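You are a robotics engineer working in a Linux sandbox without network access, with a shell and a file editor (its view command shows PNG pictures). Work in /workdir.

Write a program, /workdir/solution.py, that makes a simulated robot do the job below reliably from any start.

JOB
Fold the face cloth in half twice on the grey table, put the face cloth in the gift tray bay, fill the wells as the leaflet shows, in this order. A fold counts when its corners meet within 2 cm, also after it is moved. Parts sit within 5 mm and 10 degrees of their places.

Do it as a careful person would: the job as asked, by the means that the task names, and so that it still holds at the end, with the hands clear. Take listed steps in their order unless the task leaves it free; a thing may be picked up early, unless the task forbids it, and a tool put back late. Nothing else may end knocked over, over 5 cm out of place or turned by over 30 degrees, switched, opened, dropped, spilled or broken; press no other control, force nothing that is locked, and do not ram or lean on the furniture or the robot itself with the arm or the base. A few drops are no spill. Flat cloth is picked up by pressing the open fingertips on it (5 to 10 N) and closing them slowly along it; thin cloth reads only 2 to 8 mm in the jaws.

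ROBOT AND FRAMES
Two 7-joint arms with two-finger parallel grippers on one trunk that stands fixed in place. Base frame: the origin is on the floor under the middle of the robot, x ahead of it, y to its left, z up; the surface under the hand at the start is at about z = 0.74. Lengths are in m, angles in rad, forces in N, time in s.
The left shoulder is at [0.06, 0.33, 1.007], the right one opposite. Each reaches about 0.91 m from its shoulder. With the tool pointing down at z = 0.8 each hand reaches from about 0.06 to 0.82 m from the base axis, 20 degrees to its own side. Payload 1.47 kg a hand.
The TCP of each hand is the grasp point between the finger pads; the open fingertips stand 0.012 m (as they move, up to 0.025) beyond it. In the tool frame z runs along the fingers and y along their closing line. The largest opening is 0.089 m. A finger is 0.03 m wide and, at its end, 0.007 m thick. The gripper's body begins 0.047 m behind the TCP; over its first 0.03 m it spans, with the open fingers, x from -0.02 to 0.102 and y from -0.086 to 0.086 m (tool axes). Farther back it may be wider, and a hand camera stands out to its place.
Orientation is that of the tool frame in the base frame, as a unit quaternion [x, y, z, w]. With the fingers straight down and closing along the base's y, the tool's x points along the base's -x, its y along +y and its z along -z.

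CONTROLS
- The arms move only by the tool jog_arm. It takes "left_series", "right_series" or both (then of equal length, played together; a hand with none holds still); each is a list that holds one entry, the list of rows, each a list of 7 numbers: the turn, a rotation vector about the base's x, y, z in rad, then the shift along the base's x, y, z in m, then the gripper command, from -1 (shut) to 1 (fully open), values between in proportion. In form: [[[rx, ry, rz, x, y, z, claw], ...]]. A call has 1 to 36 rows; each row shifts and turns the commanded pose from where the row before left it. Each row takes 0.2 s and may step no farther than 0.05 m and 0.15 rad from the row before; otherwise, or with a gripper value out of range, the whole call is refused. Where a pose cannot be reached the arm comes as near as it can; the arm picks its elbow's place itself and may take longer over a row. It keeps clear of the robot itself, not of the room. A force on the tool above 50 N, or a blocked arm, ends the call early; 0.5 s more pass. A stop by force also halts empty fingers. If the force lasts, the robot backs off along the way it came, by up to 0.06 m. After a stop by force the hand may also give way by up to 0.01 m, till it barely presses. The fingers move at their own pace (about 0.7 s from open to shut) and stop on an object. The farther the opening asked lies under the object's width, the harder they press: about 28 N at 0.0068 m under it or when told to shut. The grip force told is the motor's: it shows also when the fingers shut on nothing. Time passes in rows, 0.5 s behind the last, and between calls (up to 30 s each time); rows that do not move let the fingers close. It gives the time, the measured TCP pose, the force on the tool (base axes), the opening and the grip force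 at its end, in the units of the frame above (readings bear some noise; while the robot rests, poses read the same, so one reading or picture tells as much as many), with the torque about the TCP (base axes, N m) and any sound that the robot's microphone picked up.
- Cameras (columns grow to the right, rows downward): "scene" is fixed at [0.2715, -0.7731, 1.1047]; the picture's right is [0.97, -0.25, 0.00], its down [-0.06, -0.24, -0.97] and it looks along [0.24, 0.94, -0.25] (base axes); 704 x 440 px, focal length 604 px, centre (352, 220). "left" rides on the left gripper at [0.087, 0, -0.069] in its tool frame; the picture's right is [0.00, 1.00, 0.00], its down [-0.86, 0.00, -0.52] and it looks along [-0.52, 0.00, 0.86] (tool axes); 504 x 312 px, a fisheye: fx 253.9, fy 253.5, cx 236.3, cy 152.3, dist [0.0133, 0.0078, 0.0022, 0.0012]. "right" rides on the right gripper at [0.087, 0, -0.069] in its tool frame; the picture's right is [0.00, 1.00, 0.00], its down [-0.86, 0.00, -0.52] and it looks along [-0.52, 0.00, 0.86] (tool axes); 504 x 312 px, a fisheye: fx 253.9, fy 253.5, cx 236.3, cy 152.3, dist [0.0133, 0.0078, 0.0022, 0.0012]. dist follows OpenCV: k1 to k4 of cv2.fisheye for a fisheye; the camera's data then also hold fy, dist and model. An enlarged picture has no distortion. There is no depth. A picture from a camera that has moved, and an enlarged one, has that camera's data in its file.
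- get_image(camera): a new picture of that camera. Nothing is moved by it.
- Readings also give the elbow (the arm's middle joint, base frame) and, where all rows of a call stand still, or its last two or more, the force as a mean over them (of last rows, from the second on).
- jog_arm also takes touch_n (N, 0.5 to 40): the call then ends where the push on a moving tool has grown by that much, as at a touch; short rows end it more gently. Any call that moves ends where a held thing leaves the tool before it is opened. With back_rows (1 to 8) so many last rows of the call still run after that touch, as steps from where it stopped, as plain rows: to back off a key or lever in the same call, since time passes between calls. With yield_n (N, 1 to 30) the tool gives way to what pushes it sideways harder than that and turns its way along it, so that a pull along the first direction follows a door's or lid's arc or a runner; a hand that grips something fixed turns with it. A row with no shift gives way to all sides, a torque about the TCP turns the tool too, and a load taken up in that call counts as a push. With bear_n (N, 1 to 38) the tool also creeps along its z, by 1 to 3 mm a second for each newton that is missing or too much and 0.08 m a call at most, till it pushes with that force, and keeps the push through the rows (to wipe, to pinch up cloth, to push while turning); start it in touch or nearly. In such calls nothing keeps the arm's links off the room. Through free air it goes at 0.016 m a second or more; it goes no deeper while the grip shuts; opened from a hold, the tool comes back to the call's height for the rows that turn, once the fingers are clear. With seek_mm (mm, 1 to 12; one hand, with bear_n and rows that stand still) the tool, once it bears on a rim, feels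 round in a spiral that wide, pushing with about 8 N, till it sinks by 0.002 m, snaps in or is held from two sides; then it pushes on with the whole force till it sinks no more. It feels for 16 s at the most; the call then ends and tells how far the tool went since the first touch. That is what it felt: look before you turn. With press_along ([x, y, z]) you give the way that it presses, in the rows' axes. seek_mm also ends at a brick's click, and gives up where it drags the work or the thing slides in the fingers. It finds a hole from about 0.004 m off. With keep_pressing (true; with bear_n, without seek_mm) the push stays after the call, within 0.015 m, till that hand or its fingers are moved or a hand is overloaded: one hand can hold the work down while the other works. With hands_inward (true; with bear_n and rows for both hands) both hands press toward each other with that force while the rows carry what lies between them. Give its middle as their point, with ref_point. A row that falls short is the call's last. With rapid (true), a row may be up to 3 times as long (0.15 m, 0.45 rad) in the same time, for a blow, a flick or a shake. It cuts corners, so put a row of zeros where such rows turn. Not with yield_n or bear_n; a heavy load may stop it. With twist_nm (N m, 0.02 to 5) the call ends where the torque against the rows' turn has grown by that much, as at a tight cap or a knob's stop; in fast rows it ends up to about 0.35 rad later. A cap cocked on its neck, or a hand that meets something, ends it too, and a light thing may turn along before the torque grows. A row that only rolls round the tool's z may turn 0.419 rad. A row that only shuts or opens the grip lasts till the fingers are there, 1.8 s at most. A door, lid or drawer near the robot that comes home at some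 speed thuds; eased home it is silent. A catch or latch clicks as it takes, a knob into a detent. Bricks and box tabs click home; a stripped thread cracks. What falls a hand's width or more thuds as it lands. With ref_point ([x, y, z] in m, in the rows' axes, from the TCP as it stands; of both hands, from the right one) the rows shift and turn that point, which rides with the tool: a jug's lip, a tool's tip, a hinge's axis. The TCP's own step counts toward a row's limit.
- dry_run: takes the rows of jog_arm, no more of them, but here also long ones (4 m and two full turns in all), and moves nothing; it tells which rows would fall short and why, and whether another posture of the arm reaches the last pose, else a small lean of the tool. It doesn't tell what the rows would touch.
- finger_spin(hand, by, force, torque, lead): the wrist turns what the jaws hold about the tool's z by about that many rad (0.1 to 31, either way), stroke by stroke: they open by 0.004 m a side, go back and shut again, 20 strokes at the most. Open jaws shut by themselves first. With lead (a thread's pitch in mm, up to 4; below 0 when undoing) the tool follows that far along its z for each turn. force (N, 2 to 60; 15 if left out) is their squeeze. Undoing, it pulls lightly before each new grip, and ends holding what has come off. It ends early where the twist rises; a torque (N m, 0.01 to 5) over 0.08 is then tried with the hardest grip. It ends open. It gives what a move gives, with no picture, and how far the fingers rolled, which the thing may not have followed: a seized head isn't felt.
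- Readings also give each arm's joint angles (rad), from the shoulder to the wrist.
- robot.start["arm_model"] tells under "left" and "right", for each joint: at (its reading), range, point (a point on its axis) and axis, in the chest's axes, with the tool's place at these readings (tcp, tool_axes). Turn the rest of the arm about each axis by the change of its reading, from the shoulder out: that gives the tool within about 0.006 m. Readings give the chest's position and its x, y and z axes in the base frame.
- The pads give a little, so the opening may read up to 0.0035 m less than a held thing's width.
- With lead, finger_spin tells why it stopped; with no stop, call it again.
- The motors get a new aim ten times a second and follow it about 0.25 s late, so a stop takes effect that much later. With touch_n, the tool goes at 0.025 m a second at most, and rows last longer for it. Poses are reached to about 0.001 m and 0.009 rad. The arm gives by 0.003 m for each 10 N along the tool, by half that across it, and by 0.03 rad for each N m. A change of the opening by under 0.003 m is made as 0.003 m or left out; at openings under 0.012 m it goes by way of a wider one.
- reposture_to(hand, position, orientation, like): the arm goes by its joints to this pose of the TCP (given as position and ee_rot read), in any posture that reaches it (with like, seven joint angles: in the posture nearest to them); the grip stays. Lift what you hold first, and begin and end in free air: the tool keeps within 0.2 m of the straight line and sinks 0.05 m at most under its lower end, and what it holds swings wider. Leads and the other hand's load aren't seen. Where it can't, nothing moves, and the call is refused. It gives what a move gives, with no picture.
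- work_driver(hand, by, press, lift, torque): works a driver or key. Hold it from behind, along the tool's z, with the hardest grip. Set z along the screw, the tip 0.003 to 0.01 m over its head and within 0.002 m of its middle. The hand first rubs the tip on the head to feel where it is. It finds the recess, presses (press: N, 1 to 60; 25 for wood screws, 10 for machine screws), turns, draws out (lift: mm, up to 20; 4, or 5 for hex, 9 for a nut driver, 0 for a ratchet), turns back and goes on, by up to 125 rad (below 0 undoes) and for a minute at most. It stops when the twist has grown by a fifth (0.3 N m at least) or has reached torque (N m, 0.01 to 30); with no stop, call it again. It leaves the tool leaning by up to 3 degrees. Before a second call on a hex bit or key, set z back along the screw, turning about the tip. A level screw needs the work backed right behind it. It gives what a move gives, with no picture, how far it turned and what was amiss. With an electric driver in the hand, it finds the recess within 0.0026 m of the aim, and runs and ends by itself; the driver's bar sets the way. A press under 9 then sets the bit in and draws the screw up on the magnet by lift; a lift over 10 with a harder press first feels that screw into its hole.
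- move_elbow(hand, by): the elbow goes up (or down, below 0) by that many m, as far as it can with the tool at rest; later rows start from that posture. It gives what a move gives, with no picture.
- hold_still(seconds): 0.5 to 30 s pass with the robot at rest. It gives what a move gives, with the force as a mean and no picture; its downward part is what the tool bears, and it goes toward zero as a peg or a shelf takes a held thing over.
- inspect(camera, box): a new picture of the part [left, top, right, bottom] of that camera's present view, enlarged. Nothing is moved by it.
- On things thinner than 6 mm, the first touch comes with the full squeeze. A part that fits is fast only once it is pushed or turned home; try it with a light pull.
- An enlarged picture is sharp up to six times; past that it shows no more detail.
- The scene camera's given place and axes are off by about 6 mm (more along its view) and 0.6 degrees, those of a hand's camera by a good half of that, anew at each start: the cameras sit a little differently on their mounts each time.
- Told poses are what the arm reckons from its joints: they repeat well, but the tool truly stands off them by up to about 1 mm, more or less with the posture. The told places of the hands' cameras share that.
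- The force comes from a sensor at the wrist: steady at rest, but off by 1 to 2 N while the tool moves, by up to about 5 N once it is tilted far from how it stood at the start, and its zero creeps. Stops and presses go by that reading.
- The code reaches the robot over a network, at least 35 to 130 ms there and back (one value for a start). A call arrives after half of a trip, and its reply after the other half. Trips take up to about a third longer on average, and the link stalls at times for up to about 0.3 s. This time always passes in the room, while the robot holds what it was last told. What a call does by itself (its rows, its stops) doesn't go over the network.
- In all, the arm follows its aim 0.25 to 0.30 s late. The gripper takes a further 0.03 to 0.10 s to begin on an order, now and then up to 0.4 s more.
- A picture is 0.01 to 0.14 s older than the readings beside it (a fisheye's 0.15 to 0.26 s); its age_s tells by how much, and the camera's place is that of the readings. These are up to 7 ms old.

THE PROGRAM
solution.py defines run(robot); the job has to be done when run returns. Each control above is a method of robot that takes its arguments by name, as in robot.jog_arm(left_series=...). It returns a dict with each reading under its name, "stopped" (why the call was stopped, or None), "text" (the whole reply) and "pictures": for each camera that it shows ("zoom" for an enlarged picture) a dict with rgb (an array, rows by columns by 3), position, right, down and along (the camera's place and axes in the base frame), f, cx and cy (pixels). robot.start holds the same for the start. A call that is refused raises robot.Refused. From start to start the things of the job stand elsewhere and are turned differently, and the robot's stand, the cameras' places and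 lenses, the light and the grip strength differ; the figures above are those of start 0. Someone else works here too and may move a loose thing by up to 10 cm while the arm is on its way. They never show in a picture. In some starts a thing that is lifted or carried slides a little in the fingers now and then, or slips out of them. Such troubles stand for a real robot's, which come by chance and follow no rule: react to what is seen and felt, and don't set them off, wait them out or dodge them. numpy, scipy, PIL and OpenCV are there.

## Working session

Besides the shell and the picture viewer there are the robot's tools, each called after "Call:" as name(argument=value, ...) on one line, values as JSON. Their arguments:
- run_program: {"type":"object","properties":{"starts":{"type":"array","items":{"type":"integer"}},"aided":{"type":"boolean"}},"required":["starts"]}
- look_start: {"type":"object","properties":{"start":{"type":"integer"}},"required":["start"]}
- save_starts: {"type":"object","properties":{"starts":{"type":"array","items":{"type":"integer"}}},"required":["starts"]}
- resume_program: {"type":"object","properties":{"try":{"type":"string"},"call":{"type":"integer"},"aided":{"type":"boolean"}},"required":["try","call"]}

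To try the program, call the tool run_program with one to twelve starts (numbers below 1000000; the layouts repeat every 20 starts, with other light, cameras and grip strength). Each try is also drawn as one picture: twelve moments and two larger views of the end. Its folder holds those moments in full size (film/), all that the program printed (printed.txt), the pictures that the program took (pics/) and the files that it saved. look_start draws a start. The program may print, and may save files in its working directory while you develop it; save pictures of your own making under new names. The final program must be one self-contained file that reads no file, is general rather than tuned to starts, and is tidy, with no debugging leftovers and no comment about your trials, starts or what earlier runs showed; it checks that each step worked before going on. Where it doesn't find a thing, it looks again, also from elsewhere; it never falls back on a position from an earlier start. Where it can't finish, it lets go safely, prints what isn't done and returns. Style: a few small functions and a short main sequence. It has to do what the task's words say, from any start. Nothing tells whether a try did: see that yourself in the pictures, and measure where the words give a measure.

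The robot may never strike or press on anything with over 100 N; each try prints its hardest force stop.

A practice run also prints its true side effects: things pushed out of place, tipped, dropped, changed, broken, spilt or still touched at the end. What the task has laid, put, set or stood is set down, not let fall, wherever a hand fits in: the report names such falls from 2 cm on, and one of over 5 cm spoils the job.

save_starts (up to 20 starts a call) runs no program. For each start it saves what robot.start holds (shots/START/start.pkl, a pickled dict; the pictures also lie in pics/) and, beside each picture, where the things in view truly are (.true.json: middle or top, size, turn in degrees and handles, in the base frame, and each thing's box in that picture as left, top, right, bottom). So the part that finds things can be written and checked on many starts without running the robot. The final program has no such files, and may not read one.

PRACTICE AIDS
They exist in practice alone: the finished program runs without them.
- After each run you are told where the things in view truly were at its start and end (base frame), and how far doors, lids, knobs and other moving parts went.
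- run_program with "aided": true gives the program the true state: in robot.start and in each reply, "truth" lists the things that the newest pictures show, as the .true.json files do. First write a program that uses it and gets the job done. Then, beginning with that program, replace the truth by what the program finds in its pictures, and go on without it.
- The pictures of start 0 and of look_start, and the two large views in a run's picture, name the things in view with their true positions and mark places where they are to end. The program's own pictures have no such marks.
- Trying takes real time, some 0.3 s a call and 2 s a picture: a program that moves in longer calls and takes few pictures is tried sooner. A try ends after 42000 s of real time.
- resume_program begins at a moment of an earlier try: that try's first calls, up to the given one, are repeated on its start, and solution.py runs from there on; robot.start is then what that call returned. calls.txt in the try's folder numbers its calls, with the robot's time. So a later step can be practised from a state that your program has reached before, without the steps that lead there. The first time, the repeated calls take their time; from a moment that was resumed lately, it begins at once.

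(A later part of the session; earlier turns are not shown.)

```bash
cd /workdir; cat src/a_head.py src/b_arms.py
```

```text
"""Folds the face cloth twice, lays it in the gift tray's bay and fills the wells.

Lengths are in m and angles in degrees, in the base frame. Everything is found with the hand cameras.
"""
from collections import namedtuple
from contextlib import suppress
from itertools import permutations

import cv2
import numpy as np
from scipy.ndimage import gaussian_filter1d, maximum_filter1d
from scipy.optimize import least_squares
from scipy.spatial import KDTree
from scipy.spatial.transform import Rotation

MM = 0.001
TABLE = 0.74
UP = np.array([0.0, 0.0, 1.0])
OPEN = 0.0888
SHOULDER = {"left": np.array([0.06, 0.33, 1.007]), "right": np.array([0.06, -0.33, 1.007])}

Shape = namedtuple("Shape", "width height top")  # top: the radius of the circle that its top shows
SOAP, VIAL, BALM = Shape(0.038, 0.025, 0.0178), Shape(0.025, 0.068, 0.0085), Shape(0.018, 0.064, 0.009)
SOAP_HUES = {"red": -5, "orange": 16, "yellow": 50, "green": 130, "blue": 221, "purple": 257}

# The tray's frame lies amid the six large wells, with y toward the bay. The wells are in the leaflet's order.
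Well = namedtuple("Well", "kind shape at")
WELLS = [
    Well("red", SOAP, (-0.060, 0.0275)), Well("orange", SOAP, (0.0, 0.0275)), Well("yellow", SOAP, (0.060, 0.0275)),
    Well("green", SOAP, (-0.060, -0.0275)), Well("blue", SOAP, (0.0, -0.0275)), Well("purple", SOAP, (0.060, -0.0275)),
    Well("vial", VIAL, (0.074, -0.0767)), Well("vial", VIAL, (0.034, -0.0767)),
    Well("balm", BALM, (-0.004, -0.0767)), Well("balm", BALM, (-0.040, -0.0767)), Well("balm", BALM, (-0.076, -0.0767)),
]
SHAPES = {well.kind: well.shape for well in WELLS}
TRAY_MIDDLE, TRAY_HALF = (0.0, 0.0715), (0.1, 0.175)
BAY_MIDDLE = (0.0, 0.149)
FLOOR, FOAM, WALL = TABLE + 0.004, TABLE + 0.016, TABLE + 0.024


class Trouble(Exception):
    """A step cannot be done."""


# ---------------------------------------------------------------- geometry

def unit(v):
    return v / np.linalg.norm(v, axis=-1, keepdims=True)


def dist(a, b):
    return np.linalg.norm(np.subtract(a, b), axis=-1)


def heading(v):
    return np.degrees(np.arctan2(v[1], v[0]))


def toward(angle):
    return np.stack([np.cos(np.radians(angle)), np.sin(np.radians(angle))], -1)


def wrap(angle):
    return (angle + 180) % 360 - 180


def cross(a, b):
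    return a[..., 0] * b[..., 1] - a[..., 1] * b[..., 0]


def at_height(xy, z):
    xy = np.asarray(xy, float)
    return np.concatenate([xy, np.full(xy.shape[:-1] + (1,), z)], -1)


def on_tray(tray, local):
    """Base-frame place of points given in the frame of a tray (x, y, angle)."""
    local = np.asarray(local, float)
    return tray[:2] + local[..., :1] * toward(tray[2]) + local[..., 1:] * toward(tray[2] + 90)


def off_tray(tray, xy):
    """How far points lie outside the tray; below 0 inside it."""
    d = xy - on_tray(tray, TRAY_MIDDLE)
    return np.maximum(abs(d @ toward(tray[2])) - TRAY_HALF[0], abs(d @ toward(tray[2] + 90)) - TRAY_HALF[1])


def rims(radius, length, axis=UP):
    """Points on the two ends of a cylinder, from its middle."""
    ring = Rotation.align_vectors(axis, UP)[0].apply(at_height(radius * toward(np.arange(0, 360, 30.0)), 0))
    return np.r_[ring - length / 2 * axis, ring + length / 2 * axis]


def tool(facing, lean=0.0, roll=0.0):
    """Fingers down, the camera toward `facing`; the fingers swung that way by `lean`, and to its right by `roll`."""
    return Rotation.from_euler("ZYX", [facing, -lean, -roll], degrees=True).as_matrix() @ np.diag([1.0, -1.0, -1.0])


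def facing_and_lean(turn):
    return np.array([wrap(heading(-turn[:2, 1]) - 90), np.degrees(np.arctan2(turn[2, 0], -turn[2, 2]))])


def tip_length(opening):
    """How far the fingertips stand beyond the TCP: they swing on links as the jaws move."""
    return np.sqrt(0.055 ** 2 - (opening / 2 - 0.0089) ** 2) - 0.030


def tips_at(xy, z, turn, opening=0.01):
    """The TCP that puts the middle of the fingertips over xy and their lowest edge at height z."""
    return at_height(xy, z + 0.015 * abs(turn[2, 0])) - turn[:, 2] * tip_length(opening)


def in_reach(hand, tcp, turn, spare=0.0):
    wrist = tcp - 0.247 * turn[:, 2] - SHOULDER[hand]
    along = wrist @ turn[:, 2]
    return np.hypot(along, np.linalg.norm(wrist - along * turn[:, 2]) - 0.076) < 0.617 - spare


def least_lean(hand, xy, z, facing):
    """The least lean with which the fingertips reach a place, or 90."""
    for lean in range(75):
        turn = tool(facing, lean)
        if in_reach(hand, tips_at(xy, z, turn), turn):
            return lean
    return 90


def fingers_at(xy, height, turn, opening=None):
    """The Via that puts the lowest edge of the fingertips over xy, at a height above the table."""
    low_edge = 0.012 * unit(turn[:2, 0]) * (turn[2, 0] > 0.15)
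    return Via(tips_at(xy + low_edge, TABLE + height, turn, opening or 0.01), turn, opening)


def reaching(hand, xy, height, facing, lean=0):
    """A turn of the hand, leaning at least by `lean`, in which it reaches a place."""
    return tool(facing, max(lean, least_lean(hand, xy + 0.012 * toward(facing), TABLE + height, facing)))


def outward(hand, xy):
    return heading(xy[:2] - SHOULDER[hand][:2])


def within_reach(hand, via, point, spare=0.0):
    """A Via swung about a point toward the shoulder, no farther than is needed to reach it."""
    for angle in np.radians(np.arange(0, 50, 2)):
        swing = Rotation.from_rotvec(angle * at_height(toward(outward(hand, point) - 90), 0)).as_matrix()
        swung = Via(point + swing @ (via.tcp - point), swing @ via.turn, via.opening)
        if in_reach(hand, swung.tcp, swung.turn, spare):
            break
    return swung


# ---------------------------------------------------------------- arms and cameras

# A point of a hand's way; what is None stays as it is.
Via = namedtuple("Via", "tcp turn opening", defaults=(None, None, None))
REST = {"left": Via((0.36, 0.46, 1.05), tool(10, 10)), "right": Via((0.45, -0.43, 1.1), tool(-10, 10))}
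MIDDLE_FACING = {"left": -60, "right": 50}


class Arms:
    def __init__(self, robot):
        self.robot, self.now = robot, robot.start
        self.asked = {hand: min(self.width(hand), OPEN) for hand in SHOULDER}
        self.mount = {hand: np.zeros(6) for hand in SHOULDER}
        self.lens = {}
        for hand in SHOULDER:
            picture, (tcp, turn) = robot.start["pictures"][hand], self.pose(hand)
            self.lens[hand] = dict(picture, position=(np.array(picture["position"]) - tcp) @ turn,
                                   axes=turn.T @ camera_axes(picture), cast=colour_cast(picture["rgb"]))

    def pose(self, hand):
        return np.array(self.now[hand + "_position"]), Rotation.from_quat(self.now[hand + "_ee_rot"]).as_matrix()

    def width(self, hand):
        return self.now[hand + "_width"]

    def move(self, ways, step=0.045, swing=0.14, **options):
        """Takes each hand along its list of Vias, together. Tells whether the call was stopped."""
        state = {hand: Via(*self.pose(hand), self.asked[hand]) for hand in ways}
        rows = {hand: [] for hand in ways}
        for vias in zip(*ways.values()):
            legs = {}
            for hand, via in zip(ways, vias):
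                old = state[hand]
                new = state[hand] = Via(*(o if n is None else n for o, n in zip(old, via)))
                legs[hand] = np.r_[Rotation.from_matrix(new.turn @ old.turn.T).as_rotvec(), np.subtract(new.tcp, old.tcp)]
            count = 1 + int(max(max(dist(leg[:3], 0) / swing, dist(leg[3:], 0) / step) for leg in legs.values()))
            for hand, leg in legs.items():
                rows[hand] += [[*leg / count, state[hand].opening / OPEN * 2 - 1]] * count
        for first in range(0, len(rows[hand]), 36):
            series = {hand + "_series": [np.array(rows[hand][first:first + 36]).tolist()] for hand in ways}
            self.now = self.robot.jog_arm(**series, **options)
            if self.now["stopped"]:
                break
        self.asked.update({hand: state[hand].opening for hand in ways})
        return bool(self.now["stopped"])

    def glide(self, ways):
        """A brisk move through free air. The wrist turns the way that keeps it off its stop."""
        legs = {hand: [self.halfway(hand, via), via, Via()] for hand, via in ways.items()}
        if self.move(legs, step=0.08, swing=0.3, rapid=True):
            raise Trouble("a hand was stopped on its way: " + self.now["stopped"])

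    def halfway(self, hand, via):
        tcp, turn = self.pose(hand)
        goal = Via(*(o if n is None else n for o, n in zip((tcp, turn, None), via)))
        facings, leans = np.transpose([facing_and_lean(turn), facing_and_lean(goal.turn)])
        facings = wrap(facings - MIDDLE_FACING[hand]) + MIDDLE_FACING[hand]
        return Via((tcp + goal.tcp) / 2, tool(facings.mean(), leans.mean()), via.opening)

    def arrived(self, hand, via):
        tcp, turn = self.pose(hand)
        return dist(tcp, via.tcp) < 0.015 and (via.turn is None or dist(turn, via.turn).max() < 0.1)

    def wound_up(self, hand):
        """Whether the shoulder is about to run into its stop as the arm reaches out."""
        swivel, lift = self.now[hand + "_joint angles"][:2]
        return lift < 0 and abs(swivel) > 2.6

    def approach(self, ways):
        """Brings hands to their Vias; an arm that gets stuck goes on in another posture. Tells whether they got there."""
        self.glide(ways)
        for hand, via in ways.items():
            if self.wound_up(hand) or not self.arrived(hand, via):
                self.reposture(hand, via)
                self.glide({hand: via})
        return all(self.arrived(hand, via) for hand, via in ways.items())

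    def travel(self, **ways):
        if not self.approach(ways):
            raise Trouble("a hand cannot reach its place")

    def reposture(self, hand, via):
        """Backs off and goes above a Via, or else to rest, in the posture from which the arm stretches out freely."""
        (tcp, turn), side = self.pose(hand), np.sign(SHOULDER[hand][1])
        self.glide({hand: Via(tcp + 0.08 * unit(SHOULDER[hand] + UP - tcp))})
        high = Via(at_height(via.tcp[:2], max(via.tcp[2], TABLE + 0.17)), turn if via.turn is None else via.turn)
        for goal in (within_reach(hand, high, high.tcp, 0.02), REST[hand]):
            with suppress(self.robot.Refused):
                self.now = self.robot.reposture_to(hand=hand, position=list(goal.tcp), like=[-side, 0.5, side, 2, 0, 1, 0],
                                                   orientation=Rotation.from_matrix(goal.turn).as_quat().tolist())
                return

    def picture(self, hand, point, radius):
        """An undistorted picture of what lies within about `radius` of a point, taken once the arm is at rest."""
        self.now = self.robot.hold_still(seconds=0.5)
        (tcp, turn), lens = self.pose(hand), self.lens[hand]
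        ray = ((point - tcp) @ turn - lens["position"]) @ lens["axes"]
        middle = np.array([lens["cx"], lens["cy"]]) + lens["f"] * np.arccos(unit(ray)[2]) * unit(ray[:2])
        half = lens["f"] * np.arctan(radius / dist(ray, 0))
        size = np.array(lens["rgb"].shape[1::-1])
        box = np.r_[np.clip(middle - half, 0, size - 40), np.clip(middle + half, 40, size)]
        picture = self.robot.inspect(camera=hand, box=[int(v) for v in box])["pictures"]["zoom"]
        picture = dict(picture, hand=hand, axes=camera_axes(picture), body=turn @ lens["axes"],
                       rgb=without_cast(picture["rgb"], lens["cast"]))
        return without_fingers(remounted(picture, self.mount[hand]), tcp, turn, self.width(hand))

    def look(self, hand, point, facing, distance, radius, lean=22, slant=0, aside=0):
        """A picture of a point. The line of sight is `slant` off straight down toward `facing`, and `aside` to its right."""
        turn, camera = tool(facing, lean), point - distance * tool(facing, slant, aside)[:, 2]
        self.approach({hand: within_reach(hand, Via(camera - turn @ self.lens[hand]["position"], turn), point, 0.012)})
        return self.picture(hand, point, radius)
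```

```bash
cd /workdir; cat src/f_cloth.py src/z_main.py
```

```text
# ---------------------------------------------------------------- seeing the cloth

SIDE = 0.275
Corner = namedtuple("Corner", "at inward index doubt")
Cloth = namedtuple("Cloth", "outline middle along length width folds ragged")


def cloth_outline(picture, near, within, z=TABLE + 0.004):
    """The outline of the largest yellow patch: anticlockwise, a point for each mm. None if there is no large one."""
    xy = grid(near, within)
    red, green, blue = np.moveaxis(np.nan_to_num(colours(picture, xy, z)), 2, 0)
    yellow = (red - blue > 0.28 * (red + 10)) & (green - blue > 0.62 * (red - blue)) & (green - blue < 1.5 * (red - blue))
    mask = cv2.morphologyEx(yellow.astype(np.uint8), cv2.MORPH_CLOSE, np.ones((3, 3)))
    contour = max(cv2.findContours(mask, cv2.RETR_EXTERNAL, cv2.CHAIN_APPROX_NONE)[0], key=cv2.contourArea, default=None)
    if contour is None or cv2.contourArea(contour) < 3000:
        return None
    line = gaussian_filter1d(xy[contour[:, 0, 1], contour[:, 0, 0]], 1.5, axis=0, mode="wrap")
    line = line[::int(np.sign(cross(line, np.roll(line, -1, 0)).sum()))]
    length = np.cumsum(dist(line, np.roll(line, 1, 0)))
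    return np.transpose([np.interp(np.arange(0, length[-1], MM), length, c, period=length[-1]) for c in line.T])


def straight(points):
    """Middle, direction and roughness of a run of points."""
    middle = points.mean(0)
    _, spread, axes = np.linalg.svd(points - middle, full_matrices=False)
    return middle, axes[0] * np.sign(axes[0] @ (points[-1] - points[0])), spread[1] / np.sqrt(len(points))


def find_corners(outline):
    """The corners of an outline. The cloth's own are sharp and square with straight sides: they leave little doubt."""
    def opening(u, v):
        return np.degrees(np.arctan2(cross(u, v), (u * v).sum(-1))) % 360

    angles = opening(np.roll(outline, -18, 0) - outline, np.roll(outline, 18, 0) - outline)
    corners = []
    for index in np.flatnonzero((angles < 135) & (-angles == maximum_filter1d(-angles, 31, mode="wrap"))):
        (p, u, rough_u), (q, v, rough_v) = (straight(outline[(index + way * np.arange(6, 45)) % len(outline)]) for way in (1, -1))
        if 25 < opening(u, v) < 150:
            tip = p + u * cross(q - p, v) / cross(u, v)
            blunt = dist(outline, tip).min()
            doubt = abs(opening(u, v) - 90) / 15 + blunt / 0.004 + max(rough_u, rough_v) / MM
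            corners.append(Corner(tip if blunt < 0.006 else outline[index], heading(u + v), index, doubt))
    return corners


def corner_near(outline, xy, within):
    corners = [c for c in find_corners(outline) if dist(c.at, xy) < within] if outline is not None else []
    return min(corners, key=lambda c: c.doubt, default=None)


def askew(right, left):
    """By how much each of two corners is turned from lying square to the line between them."""
    angle = heading(left.at - right.at)
    return {"right": wrap(right.inward - angle - 45), "left": wrap(left.inward - angle - 135)}


def corner_pair(outline):
    """Two of the cloth's own corners with their whole edge lying open, the cloth to the left of it; or None."""
    corners = [c for c in find_corners(outline) if c.doubt < 2.6]
    pairs = []
    for a, b in permutations(corners, 2):
        length, angle = (b.index - a.index) % len(outline) * MM, heading(b.at - a.at)
        if 0.7 * SIDE < length < 1.15 * SIDE and dist(a.at, b.at) > 0.6 * SIDE and max(map(abs, askew(a, b).values())) < 55:
            pairs.append((a.doubt + b.doubt + abs(wrap(angle - 80)) / 45 + abs(length - SIDE) / 0.04, a, b))
    return min(pairs, key=lambda pair: pair[0])[1:] if pairs else None


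def inner_edge(picture, outline):
    """How far inside its outline the cloth shows the dark edge of a layer."""
    xy = grid(outline.mean(0), 0.18)
    light = np.nan_to_num(colours(picture, xy, TABLE + 0.015))[..., :2].mean(2)
    dark = light < 0.94 * cv2.morphologyEx(light, cv2.MORPH_CLOSE, np.ones((9, 9))) - 1
    inside = cv2.fillPoly(np.zeros(dark.shape, np.uint8), [np.rint((outline - xy[0, 0]) / MM).astype(np.int32)[:, ::-1]], 1)
    return np.sort(cv2.distanceTransform(inside, cv2.DIST_L2, 3) * dark, axis=None)[-25] * MM


def as_cloth(picture, outline, along):
    """The rectangle that the cloth fits, its length about `along` if it is square, and how often it is folded."""
    steps = np.roll(outline, -10, 0) - outline
    angle = np.degrees(np.angle(np.sum((steps[:, 0] + 1j * steps[:, 1]) ** 4))) / 4
    angle += 90 * np.round(wrap(along - angle) / 90)
    axes = toward(np.array([angle, angle + 90]))
    low, high = np.percentile(outline @ axes.T, [6, 94], axis=0)
    length, width = high - low
    if width > 1.5 * length:
        return as_cloth(picture, outline, (angle + 90) % 180)
    filled = cross(outline, np.roll(outline, -1, 0)).sum() / 2 / np.prod(np.ptp(outline @ axes.T, axis=0))
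    fits = [filled > 0.85 and abs(length - SIDE / folds) < 0.022 and abs(width - SIDE / 2) < 0.018 for folds in (1, 2)]
    return Cloth(outline, (low + high) / 2 @ axes, angle, length, width, int(np.dot(fits, (1, 2))), inner_edge(picture, outline) > 0.028)


def look_at_cloth(scene, near, along):
    """The cloth as seen from straight above. It is looked for round `near`, then further afield."""
    scene.arms.asked["left"] = OPEN
    for spot in (near, (0.5, 0.4), (0.55, 0.1), (0.65, 0.3), (0.5, -0.1)):
        for _ in range(3):
            picture = scene.arms.look("left", at_height(spot, TABLE), outward("left", spot) / 2, 0.42, 0.28, 25, 5)
            outline = cloth_outline(picture, spot, 0.27, TABLE + 0.01)
            if outline is None:
                break
            if abs(outline - spot).max() < 0.23:
                scene.note_cloth(outline)
                return as_cloth(picture, outline, along)
            spot = (outline.min(0) + outline.max(0)) / 2
    raise Trouble("the face cloth was not found")


# ---------------------------------------------------------------- folding the cloth

CORNER_INSET, CORNER_GAP, HELD_SIDE = 0.02, 0.04, 0.238
CORNER_LEAN = {"left": 0, "right": 30}
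# Where a held corner is let go, from the one below it: how far back, how much more per degree that it lay askew, how far inward.
CORNER_GOAL = {"left": (0.024, 0.00025, 0.010), "right": (0.0275, -0.0006, 0.023)}
END_GRIP, END_GOAL, END_GAP = -0.1135, (0.078, 0.0035), 0.044  # from the strip's middle
BRINK = 0.036  # how far from the table's edge the folded cloth's middle lies when its open side juts out


def pinch(arms, hand, xy, turn, gap, force=7, top=0.012):
    """Presses the open fingertips on the cloth and closes them along it. Tells whether cloth is in the jaws."""
    arms.move({hand: [fingers_at(xy, top + 0.03, turn, gap), fingers_at(xy, top, turn, gap), Via()]})
    arms.move({hand: [fingers_at(xy, -0.01, turn, gap)]}, touch_n=5)
    arms.move({hand: [Via(), Via(opening=0.0), Via()]}, bear_n=force, press_along=[0, 0, -1])
    return has_cloth(arms, hand)


def has_cloth(arms, hand):
    return arms.width(hand) > 0.0012


def release(arms, hands, gap):
    arms.move({hand: [Via(opening=gap), Via(), Via(arms.pose(hand)[0] + 0.09 * UP)] for hand in hands})


def release_toward(arms, angle, sweep=0.0):
    """Opens the left pinch toward an angle, where the cloth ends. The rear finger stays: it would drag the cloth back."""
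    stages = ((0, 0, 0.014), (0.007, 0, None), (0.014, 0, 0.029), (0.021, 0, 0.044), (0.021, 0, 0.056), (0.021, 0.005, None),
              (0.021 + sweep, 0.012, None), (0.021 + sweep, 0.08, None))
    tcp, _ = arms.pose("left")
    arms.move({"left": [Via(tcp + at_height(shift * toward(angle), rise), None, gap) for shift, rise, gap in stages]}, step=0.025)


def drag(scene, outline, about, shift, twist):
    """Slides the cloth by its leading part, so that the point `about` moves by `shift` and the rest trails flat."""
    arms, contour = scene.arms, outline.astype(np.float32)
    spots = grid(outline.mean(0), 0.15)[::5, ::5].reshape(-1, 2)
    depth = np.array([cv2.pointPolygonTest(contour, tuple(spot), True) for spot in spots])
    start = spots[((spots - about) @ unit(shift) - 3 * np.maximum(0.035 - depth, 0)).argmax()]
    end = about + shift + dist(start, about) * toward(heading(start - about) + twist)
    end[0] = max(end[0], scene.edge + 0.04)
    facing = heading(end - start) % 180 - 90
    turn = reaching("left", start, 0, facing)
    arms.travel(left=fingers_at(start, 0.12, turn, 0.05))
    if pinch(arms, "left", start, turn, 0.05, top=0.04):
        arms.move({"left": [fingers_at(start + 0.1 * (end - start), 0.03, turn),
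                            fingers_at(end, 0.025, reaching("left", end, 0, facing + twist))]}, step=0.035)
    release(arms, ["left"], 0.05)
    return outline.mean(0) + end - start


def shake_out(scene, outline, start):
    """Hangs the cloth from its likeliest corner and trails it over the table, which brings other corners to light."""
    arms, middle = scene.arms, outline.mean(0)
    tip = outline[dist(outline, middle).argmax()]
    corners = [c for c in find_corners(outline) if c.at[0] > scene.edge + 0.01 and off_tray(scene.tray, c.at) > 0.03]
    corner = min(corners + [Corner(tip, heading(middle - tip), 0, 9)], key=lambda c: c.doubt)
    xy = corner.at + CORNER_INSET * toward(corner.inward)
    turn = reaching("left", xy, 0, corner.inward % 180 - 90)
    arms.travel(left=fingers_at(xy, 0.12, turn, CORNER_GAP))
    if pinch(arms, "left", xy, turn, CORNER_GAP, top=0.03):
        stations = (((-0.03, 0), 0.36), ((-0.02, 0.1), 0.27), ((0.01, 0.22), 0.13), ((0.04, 0.33), 0.015))
        way = [fingers_at(xy, 0.05, turn), fingers_at((xy + middle) / 2, 0.25, turn)]
        arms.move({"left": way + [fingers_at(start + shift, height, tool(-15)) for shift, height in stations]}, step=0.04)
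    release(arms, ["left"], CORNER_GAP)
    return start + [0, 0.15]


def corner_turn(hand, xy, height, angle=90, lean=0):
    """How a hand stands at its end of an edge that runs at `angle`: it closes along its corner's diagonal."""
    return reaching(hand, xy, height, angle - (135 if hand == "left" else 45), max(lean, CORNER_LEAN[hand]))


def corner_hold(hand, xy, height, angle=90, lean=0, opening=None):
    return fingers_at(xy, height, corner_turn(hand, xy, height, angle, lean), opening)


def can_take(scene, right, left, askew=30):
    angle = heading(left.at - right.at)
    return (abs(wrap(angle - 85)) < askew and off_tray(scene.tray, right.at) > 0.04 and
            all(corner.at[0] > scene.edge + 0.02 and
                facing_and_lean(corner_turn(hand, corner.at + CORNER_INSET * toward(corner.inward), 0, angle))[1] < 50
                for hand, corner in (("right", right), ("left", left))))


def spreading_pair(scene, outline, start):
    """Two places by which to spread the cloth out: the ends of a long straight stretch of its far side, corners if may be."""
    steps = np.roll(outline, -10, 0) - np.roll(outline, 10, 0)
    places = find_corners(outline) + [Corner(outline[i], heading(steps[i]) + 90, i, 4) for i in range(0, len(outline), 15)]

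    def merit(pair):
        a, b = pair
        stretch = np.roll(outline, -a.index, 0)[:(b.index - a.index) % len(outline) + 1]
        bulge = abs(cross(stretch - a.at, unit(b.at - a.at))).max()
        return dist(a.at, b.at) - 4 * bulge - 0.015 * (min(a.doubt, 4) + min(b.doubt, 4)) + 0.3 * (a.at[0] + b.at[0])

    pairs = [(a, b) for a, b in permutations(places, 2) if dist(a.at, b.at) > 0.15 and start[1] - 0.045 < a.at[1] < b.at[1]]
    return next((pair for pair in sorted(pairs, key=merit, reverse=True) if can_take(scene, *pair, 55)), None)


def take_corners(arms, right, left):
    """Pinches up a corner with each hand, after a close look at it. Tells whether both are held."""
    corners, angle = {"right": right, "left": left}, heading(left.at - right.at)
    arms.travel(**{hand: corner_hold(hand, c.at, 0.14, angle, opening=CORNER_GAP) for hand, c in corners.items()})
    arms.move({hand: [corner_hold(hand, c.at + CORNER_INSET * toward(c.inward), 0.055, angle, opening=CORNER_GAP), Via()]
               for hand, c in corners.items()})
    for hand, corner in corners.items():
        picture = arms.picture(hand, at_height(corner.at, TABLE), 0.08)
        corner = corner_near(cloth_outline(picture, corner.at, 0.1), corner.at, 0.02) or corner
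        xy = corner.at + CORNER_INSET * toward(corner.inward)
        if not pinch(arms, hand, xy, corner_turn(hand, xy, 0, angle), CORNER_GAP):
            return False
    return True


def abreast(start, span, *stations, lean=0):
    """The ways of both hands, `span` apart, through stations given as (distance ahead of `start`, height)."""
    return {hand: [corner_hold(hand, start + [x, span * (hand == "left")], height, lean=lean) for x, height in stations]
            for hand in SHOULDER}


def both_hold(arms):
    return all(has_cloth(arms, hand) for hand in SHOULDER)


def hang(arms, start, span):
    """Lifts the cloth with the hands `span` apart, then pulls it taut. Gives their distance."""
    rise = abreast(start, span, (0, 0.15), (0.03, 0.29))
    if arms.move({hand: [Via(arms.pose(hand)[0] + 0.03 * UP)] + way for hand, way in rise.items()}, step=0.04) or not both_hold(arms):
        return span
    before = arms.pose("left")[0]
    arms.move({"left": [Via(before + [0, 0.33 - span, 0])]}, touch_n=2)
    return span + arms.pose("left")[0][1] - before[1] - 0.005


def run_up(start):
    """How far ahead of `start` the hanging cloth is set down: trailing it from there unrolls its lower edge."""
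    return np.clip(0.84 - dist(start, SHOULDER["right"][:2]), 0, 0.11)


def lay_flat(arms, start, span):
    """Trails the hanging cloth over the table toward the robot and lets go: its far side comes to lie open."""
    far = run_up(start)
    arms.move(abreast(start, span, (far + 0.03, 0.32), (far + 0.02, 0.24), (far - 0.06, 0.18), (-0.105, 0.14 - far), (-0.11, 0.02)), step=0.03)
    release(arms, SHOULDER, CORNER_GAP)


def first_fold(arms, start, span, skews):
    """Lays the hanging cloth's lower half on the table and the held corners on its corners. Tells whether those showed."""
    far = run_up(start)
    arms.move(abreast(start, span, (far + 0.03, 0.3), (far + 0.04, 0.25), (-0.04, 0.21), (-0.11, 0.15), (-0.185, 0.085)), step=0.03)
    arms.move(abreast(start, span, (-0.14, 0.095), (-0.11, 0.09), (-0.11, 0.09), lean=15), step=0.03)
    lower = {}
    for hand in SHOULDER:
        xy = start + [0.015, span + 0.014 if hand == "left" else -0.014]
        corner = corner_near(cloth_outline(arms.picture(hand, at_height(xy, TABLE), 0.1), xy, 0.1), xy, 0.05)
        if corner is None or corner.at[0] < start[0] - 0.018 or not both_hold(arms):
            return False
        lower[hand] = corner.at
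    if abs(dist(*lower.values()) - SIDE) > 0.025:
        return False
    angle = heading(lower["left"] - lower["right"])
    ahead, inward = toward(angle - 90), {"right": toward(angle), "left": -toward(angle)}
    goal = {hand: lower[hand] - (back + max(rate * skews[hand], 0)) * ahead + inset * inward[hand]
            for hand, (back, rate, inset) in CORNER_GOAL.items()}
    excess = max(dist(*goal.values()) - span - 0.006, 0)
    arms.move({hand: [corner_hold(hand, goal[hand] + excess / 2 * inward[hand] - back * ahead, height, angle)
                      for back, height in ((0.025, 0.06), (0.005, 0.03), (0, 0.012))] for hand in goal}, step=0.025)
    release(arms, SHOULDER, 0.018)
    return True


def open_and_fold(scene, cloth, start, tries):
    """One step toward the first fold: drags the cloth within reach, shakes or spreads it out, or folds it. Gives its new place."""
    arms, corners = scene.arms, corner_pair(cloth.outline)
    ready = corners and can_take(scene, *corners)
    twist = corners and wrap(80 - heading(corners[1].at - corners[0].at))
    goal, right_end = start + [-0.01, -0.015], cloth.outline[cloth.outline[:, 1].argmin()]
    if corners and not ready and abs(twist) < 45 and tries % 3 < 2:
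        return drag(scene, cloth.outline, corners[0].at, goal - corners[0].at, twist)
    pair = corners if ready else spreading_pair(scene, cloth.outline, start)
    if pair is None and right_end[1] > goal[1] + 0.04 and tries % 3 < 2:
        return drag(scene, cloth.outline, right_end, goal - right_end, 0)
    if pair is None or (not ready and tries % 6 == 5):
        return shake_out(scene, cloth.outline, start)
    if take_corners(arms, *pair):
        span = hang(arms, start, min(0.75 * SIDE, dist(pair[0].at, pair[1].at) - 0.01))
        if not (ready and abs(span - HELD_SIDE) < 0.018 and both_hold(arms) and first_fold(arms, start, span, askew(*pair))):
            lay_flat(arms, start, span)
    else:
        release(arms, SHOULDER, CORNER_GAP)
    arms.travel(right=REST["right"])
    return start + [-0.02, 0.12]


def second_fold(arms, strip):
    """Pinches both layers in the middle of the strip's right end, and turns that over onto the left end."""
    ahead, turn = toward(strip.along), reaching("left", strip.middle, 0.08, strip.along - 90)
    start = strip.middle + END_GRIP * ahead
    end = strip.middle + END_GOAL[0] * ahead + END_GOAL[1] * toward(strip.along - 90)
    arms.travel(left=fingers_at(start, 0.1, turn, END_GAP))
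    for force in (7, 9, 10):
        if pinch(arms, "left", start, turn, END_GAP + (force - 7) * 2 * MM, force) and arms.width("left") > 0.0076:
            arc = [fingers_at(start + (end - start) * (2 * s + 1 - np.cos(np.pi * s)) / 4,
                              0.008 + 0.08 * np.sin(np.pi * s) + 0.02 * s, turn) for s in np.arange(1, 11) / 10]
            arms.move({"left": arc}, step=0.035)
            return release_toward(arms, strip.along, 0.035)
        release_toward(arms, strip.along + 180)


def smooth(arms, square):
    """Brushes over the folded cloth toward its open side, which turns over an end that lies folded back."""
    ahead, turn = toward(square.along), reaching("left", square.middle, 0, square.along - 90)
    stations = ((-0.035, 0.1), (-0.035, 0.045), (-0.015, 0.029), (0.07, 0.027), (0.08, 0.09))
    way = [fingers_at(square.middle + shift * ahead, height, turn, 0.014) for shift, height in stations]
    arms.travel(left=way[0])
    arms.move({"left": way[1:]}, step=0.025)


def slide(arms, square, goal, facing, twist):
    """Slides the folded cloth under the open fingertips till its middle is at `goal`, and turns it by `twist`."""
    turn, there = reaching("left", square.middle, 0, facing), reaching("left", goal, 0, facing + twist)
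    arms.travel(left=fingers_at(square.middle, 0.12, turn, OPEN))
    arms.move({"left": [fingers_at(square.middle, 0.04, turn, OPEN), Via()]})
    arms.move({"left": [fingers_at(square.middle, -0.005, turn, OPEN)]}, touch_n=3)
    height = arms.pose("left")[0][2] - fingers_at(square.middle, 0, turn, OPEN).tcp[2]
    arms.move({"left": [fingers_at(goal, height, there, OPEN), Via()]}, step=0.025, swing=0.12, bear_n=3, press_along=[0, 0, -1])
    arms.move({"left": [Via(arms.pose("left")[0] + 0.07 * UP)]})


def lower_finger_at(xy, height, turn, opening=0.0):
    """The Via that puts the tip of a rolled hand's lower finger over xy, at a height above the table."""
    gap = max(opening, 0.01)
    return Via(at_height(xy, TABLE + height) + turn @ [0, gap / 2, -tip_length(gap)], turn, opening)


def take_open_side(scene, square):
    """Clamps all layers where the cloth's open side juts out over the table's edge. Tells whether they are held."""
    arms, turn = scene.arms, tool(90, 0, 60)
    xy = np.array([scene.edge - 0.006, (square.middle + toward(square.along) * square.length / 2)[1]])
    arms.travel(left=fingers_at(xy - [0.02, 0], 0.14, tool(90), 0.075))
    way = [lower_finger_at(xy - [back, 0], height, turn, 0.075) for back, height in ((0.05, 0.04), (0.05, -0.03), (0, -0.03), (0, -0.006))]
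    if not arms.move({"left": way}, step=0.03) and arms.arrived("left", way[-1]):
        arms.move({"left": [lower_finger_at(xy, -0.003, turn, gap) for gap in (0.06, 0.045, 0.03, 0.015, 0, 0, 0)]})
        if arms.width("left") > 0.009:
            return True
    arms.move({"left": [way[-1], *way[1::-1], fingers_at(xy, 0.14, tool(90), 0.075)]}, step=0.03)
    return False


def lay_in_bay(scene):
    """Lifts the clamped cloth off the table and lays it in the bay, its fold first."""
    arms, here = scene.arms, scene.arms.pose("left")[0][:2]

    def over_bay(along, height, roll):
        xy = on_tray(scene.tray, np.add(BAY_MIDDLE, (0, along)))
        return within_reach("left", lower_finger_at(xy, height, tool(scene.tray[2], 0, roll)), at_height(xy, TABLE + height))

    way = [lower_finger_at(here + [ahead, 0], height, tool(90, 0, roll))
           for ahead, height, roll in ((0.025, 0.04, 50), (0.055, 0.095, 35), (0.1, 0.15, 20))]
    way += [over_bay(*station) for station in ((0.22, 0.15, 20), (-0.055, 0.145, 25), (-0.055, 0.145, 25))]
    if not arms.move({"left": way}, step=0.03) and has_cloth(arms, "left"):
        stations = ((-0.055, 0.115, 28), (-0.03, 0.095, 37), (0.005, 0.065, 46), (0.031, 0.04, 50), (0.036, 0.028, 50))
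        arms.move({"left": [over_bay(*station) for station in stations] + [Via()]}, step=0.025)
    tcp, turn = arms.pose("left")
    free = tcp + 0.013 * turn[:, 1]
    arms.move({"left": [Via(free, None, 0.036), Via(), Via(free - 0.05 * turn[:, 2]), Via(free - 0.06 * turn[:, 2] + 0.06 * UP)]}, step=0.02)


def make_room(scene, start):
    """Accounts for all parts, drawing the cloth aside if one may be under it, and clears them off the folding place."""
    cloth = look_at_cloth(scene, start + [0.06, 0.04], 90)
    if scene.missing():
        scene.arms.travel(left=REST["left"])
        scene.note_parts(scene.overview() + scene.all_round(scene.tray[:2] + [-0.18, 0.28]))
    if scene.missing():
        scene.arms.travel(right=REST["right"])
        scene.lost = cloth.middle
        cloth = look_at_cloth(scene, drag(scene, cloth.outline, cloth.middle, np.array([-0.14, 0.1]), 20), 90)
    scene.arms.travel(left=REST["left"])
    if scene.missing():
        tidy_up(scene)
    for _ in range(4):
        if not clear_away(scene, lambda xy, shape: start[1] - (0.06 if shape is SOAP else 0.12) - xy[..., 1]):
            tidy_up(scene)
    scene.arms.travel(right=REST["right"]._replace(opening=OPEN))
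    return cloth.middle


def cloth_into_bay(scene):
    """Looks at the cloth and takes the step that is due, till it lies folded twice in the middle of the bay."""
    arms = scene.arms
    start = np.array([scene.edge + 0.145, scene.tray[1] + 0.355])
    near, along, smoothed, tries = make_room(scene, start), 90, False, 0
    for _ in range(24):
        cloth = look_at_cloth(scene, near, along)
        near, along, bay = cloth.middle, cloth.along, on_tray(scene.tray, BAY_MIDDLE)
        brink = np.array([scene.edge + BRINK, min(0.58, start[1] + 0.39)])
        if cloth.folds == 2 and cloth.ragged and not smoothed:
            smooth(arms, cloth)
        elif cloth.folds == 0 or cloth.ragged:
            near, along, tries = open_and_fold(scene, cloth, start, tries), 90, tries + 1
        elif cloth.folds == 1:
            second_fold(arms, cloth)
        elif dist(near, bay) < 0.014:
            arms.travel(left=REST["left"])
            return True
        elif dist(near, bay) < 0.06:
            slide(arms, cloth, bay, (along + 45) % 90 - 45, (scene.tray[2] - along + 45) % 90 - 45)
        elif abs(near[0] - brink[0]) > 0.005 or abs(near[1] - brink[1]) > 0.03 or abs(wrap(along - 180)) > 8:
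            slide(arms, cloth, brink, along % 360 - 180, 180 - along % 360)
            near, along = brink, 180
        else:
            scene.note_tray()
            arms.travel(right=REST["right"])
            if take_open_side(scene, cloth):
                lay_in_bay(scene)
                near, along = on_tray(scene.tray, BAY_MIDDLE), scene.tray[2] + 90
        smoothed = cloth.ragged
    raise Trouble("the face cloth would not fold")


# ---------------------------------------------------------------- the job

PATIENCE = 2400  # s; after that no more is spent on mishaps


def let_go_safely(arms):
    """Lowers what the hands hold till it rests, opens them and lifts them clear."""
    for hand in SHOULDER:
        if arms.asked[hand] == 0:
            arms.move({hand: [Via(at_height(arms.pose(hand)[0][:2], TABLE + 0.035))]}, touch_n=3)
            release(arms, [hand], max(0.04, arms.width(hand) + 0.01))
    for hand in SHOULDER:
        tcp, _ = arms.pose(hand)
        arms.move({hand: [Via(at_height(tcp[:2], max(tcp[2], TABLE + 0.2)))]})
    arms.move({hand: [arms.halfway(hand, REST[hand]), REST[hand]] for hand in SHOULDER})


def attempt(arms, step, *arguments):
    """Runs a step. If it runs into trouble of any kind, says so, lets go safely and gives None."""
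    try:
        return step(*arguments)
    except Exception as trouble:
        print(f"{step.__name__}: {trouble}")
        let_go_safely(arms)
        return None


def fill_wells(scene):
    """Fills the wells in the leaflet's order, tidying up after each mishap, and checks them all at the end."""
    failures = dict.fromkeys(WELLS, 0)
    for _ in range(3):
        for well in WELLS:
            while well not in scene.filled and failures[well] < 5 and not attempt(scene.arms, fill, scene, well):
                failures[well] += 1
                if scene.arms.now["time"] < PATIENCE:
                    attempt(scene.arms, tidy_up, scene)
        attempt(scene.arms, scene.note_wells)
        if len(scene.filled) == len(WELLS):
            return


def run(robot):
    arms = Arms(robot)
    scene = attempt(arms, Scene, arms) or attempt(arms, Scene, arms)
    if scene is None:
        return print("Not done: nothing was begun, as the table could not be surveyed.")
    if not any(attempt(arms, cloth_into_bay, scene) for _ in range(2)):
        print("Not done: the face cloth does not lie folded in the bay.")
    fill_wells(scene)
    for well in WELLS:
        if well not in scene.filled:
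            print(f"Not done: a well lacks its part ({well.kind}).")
    let_go_safely(arms)
```

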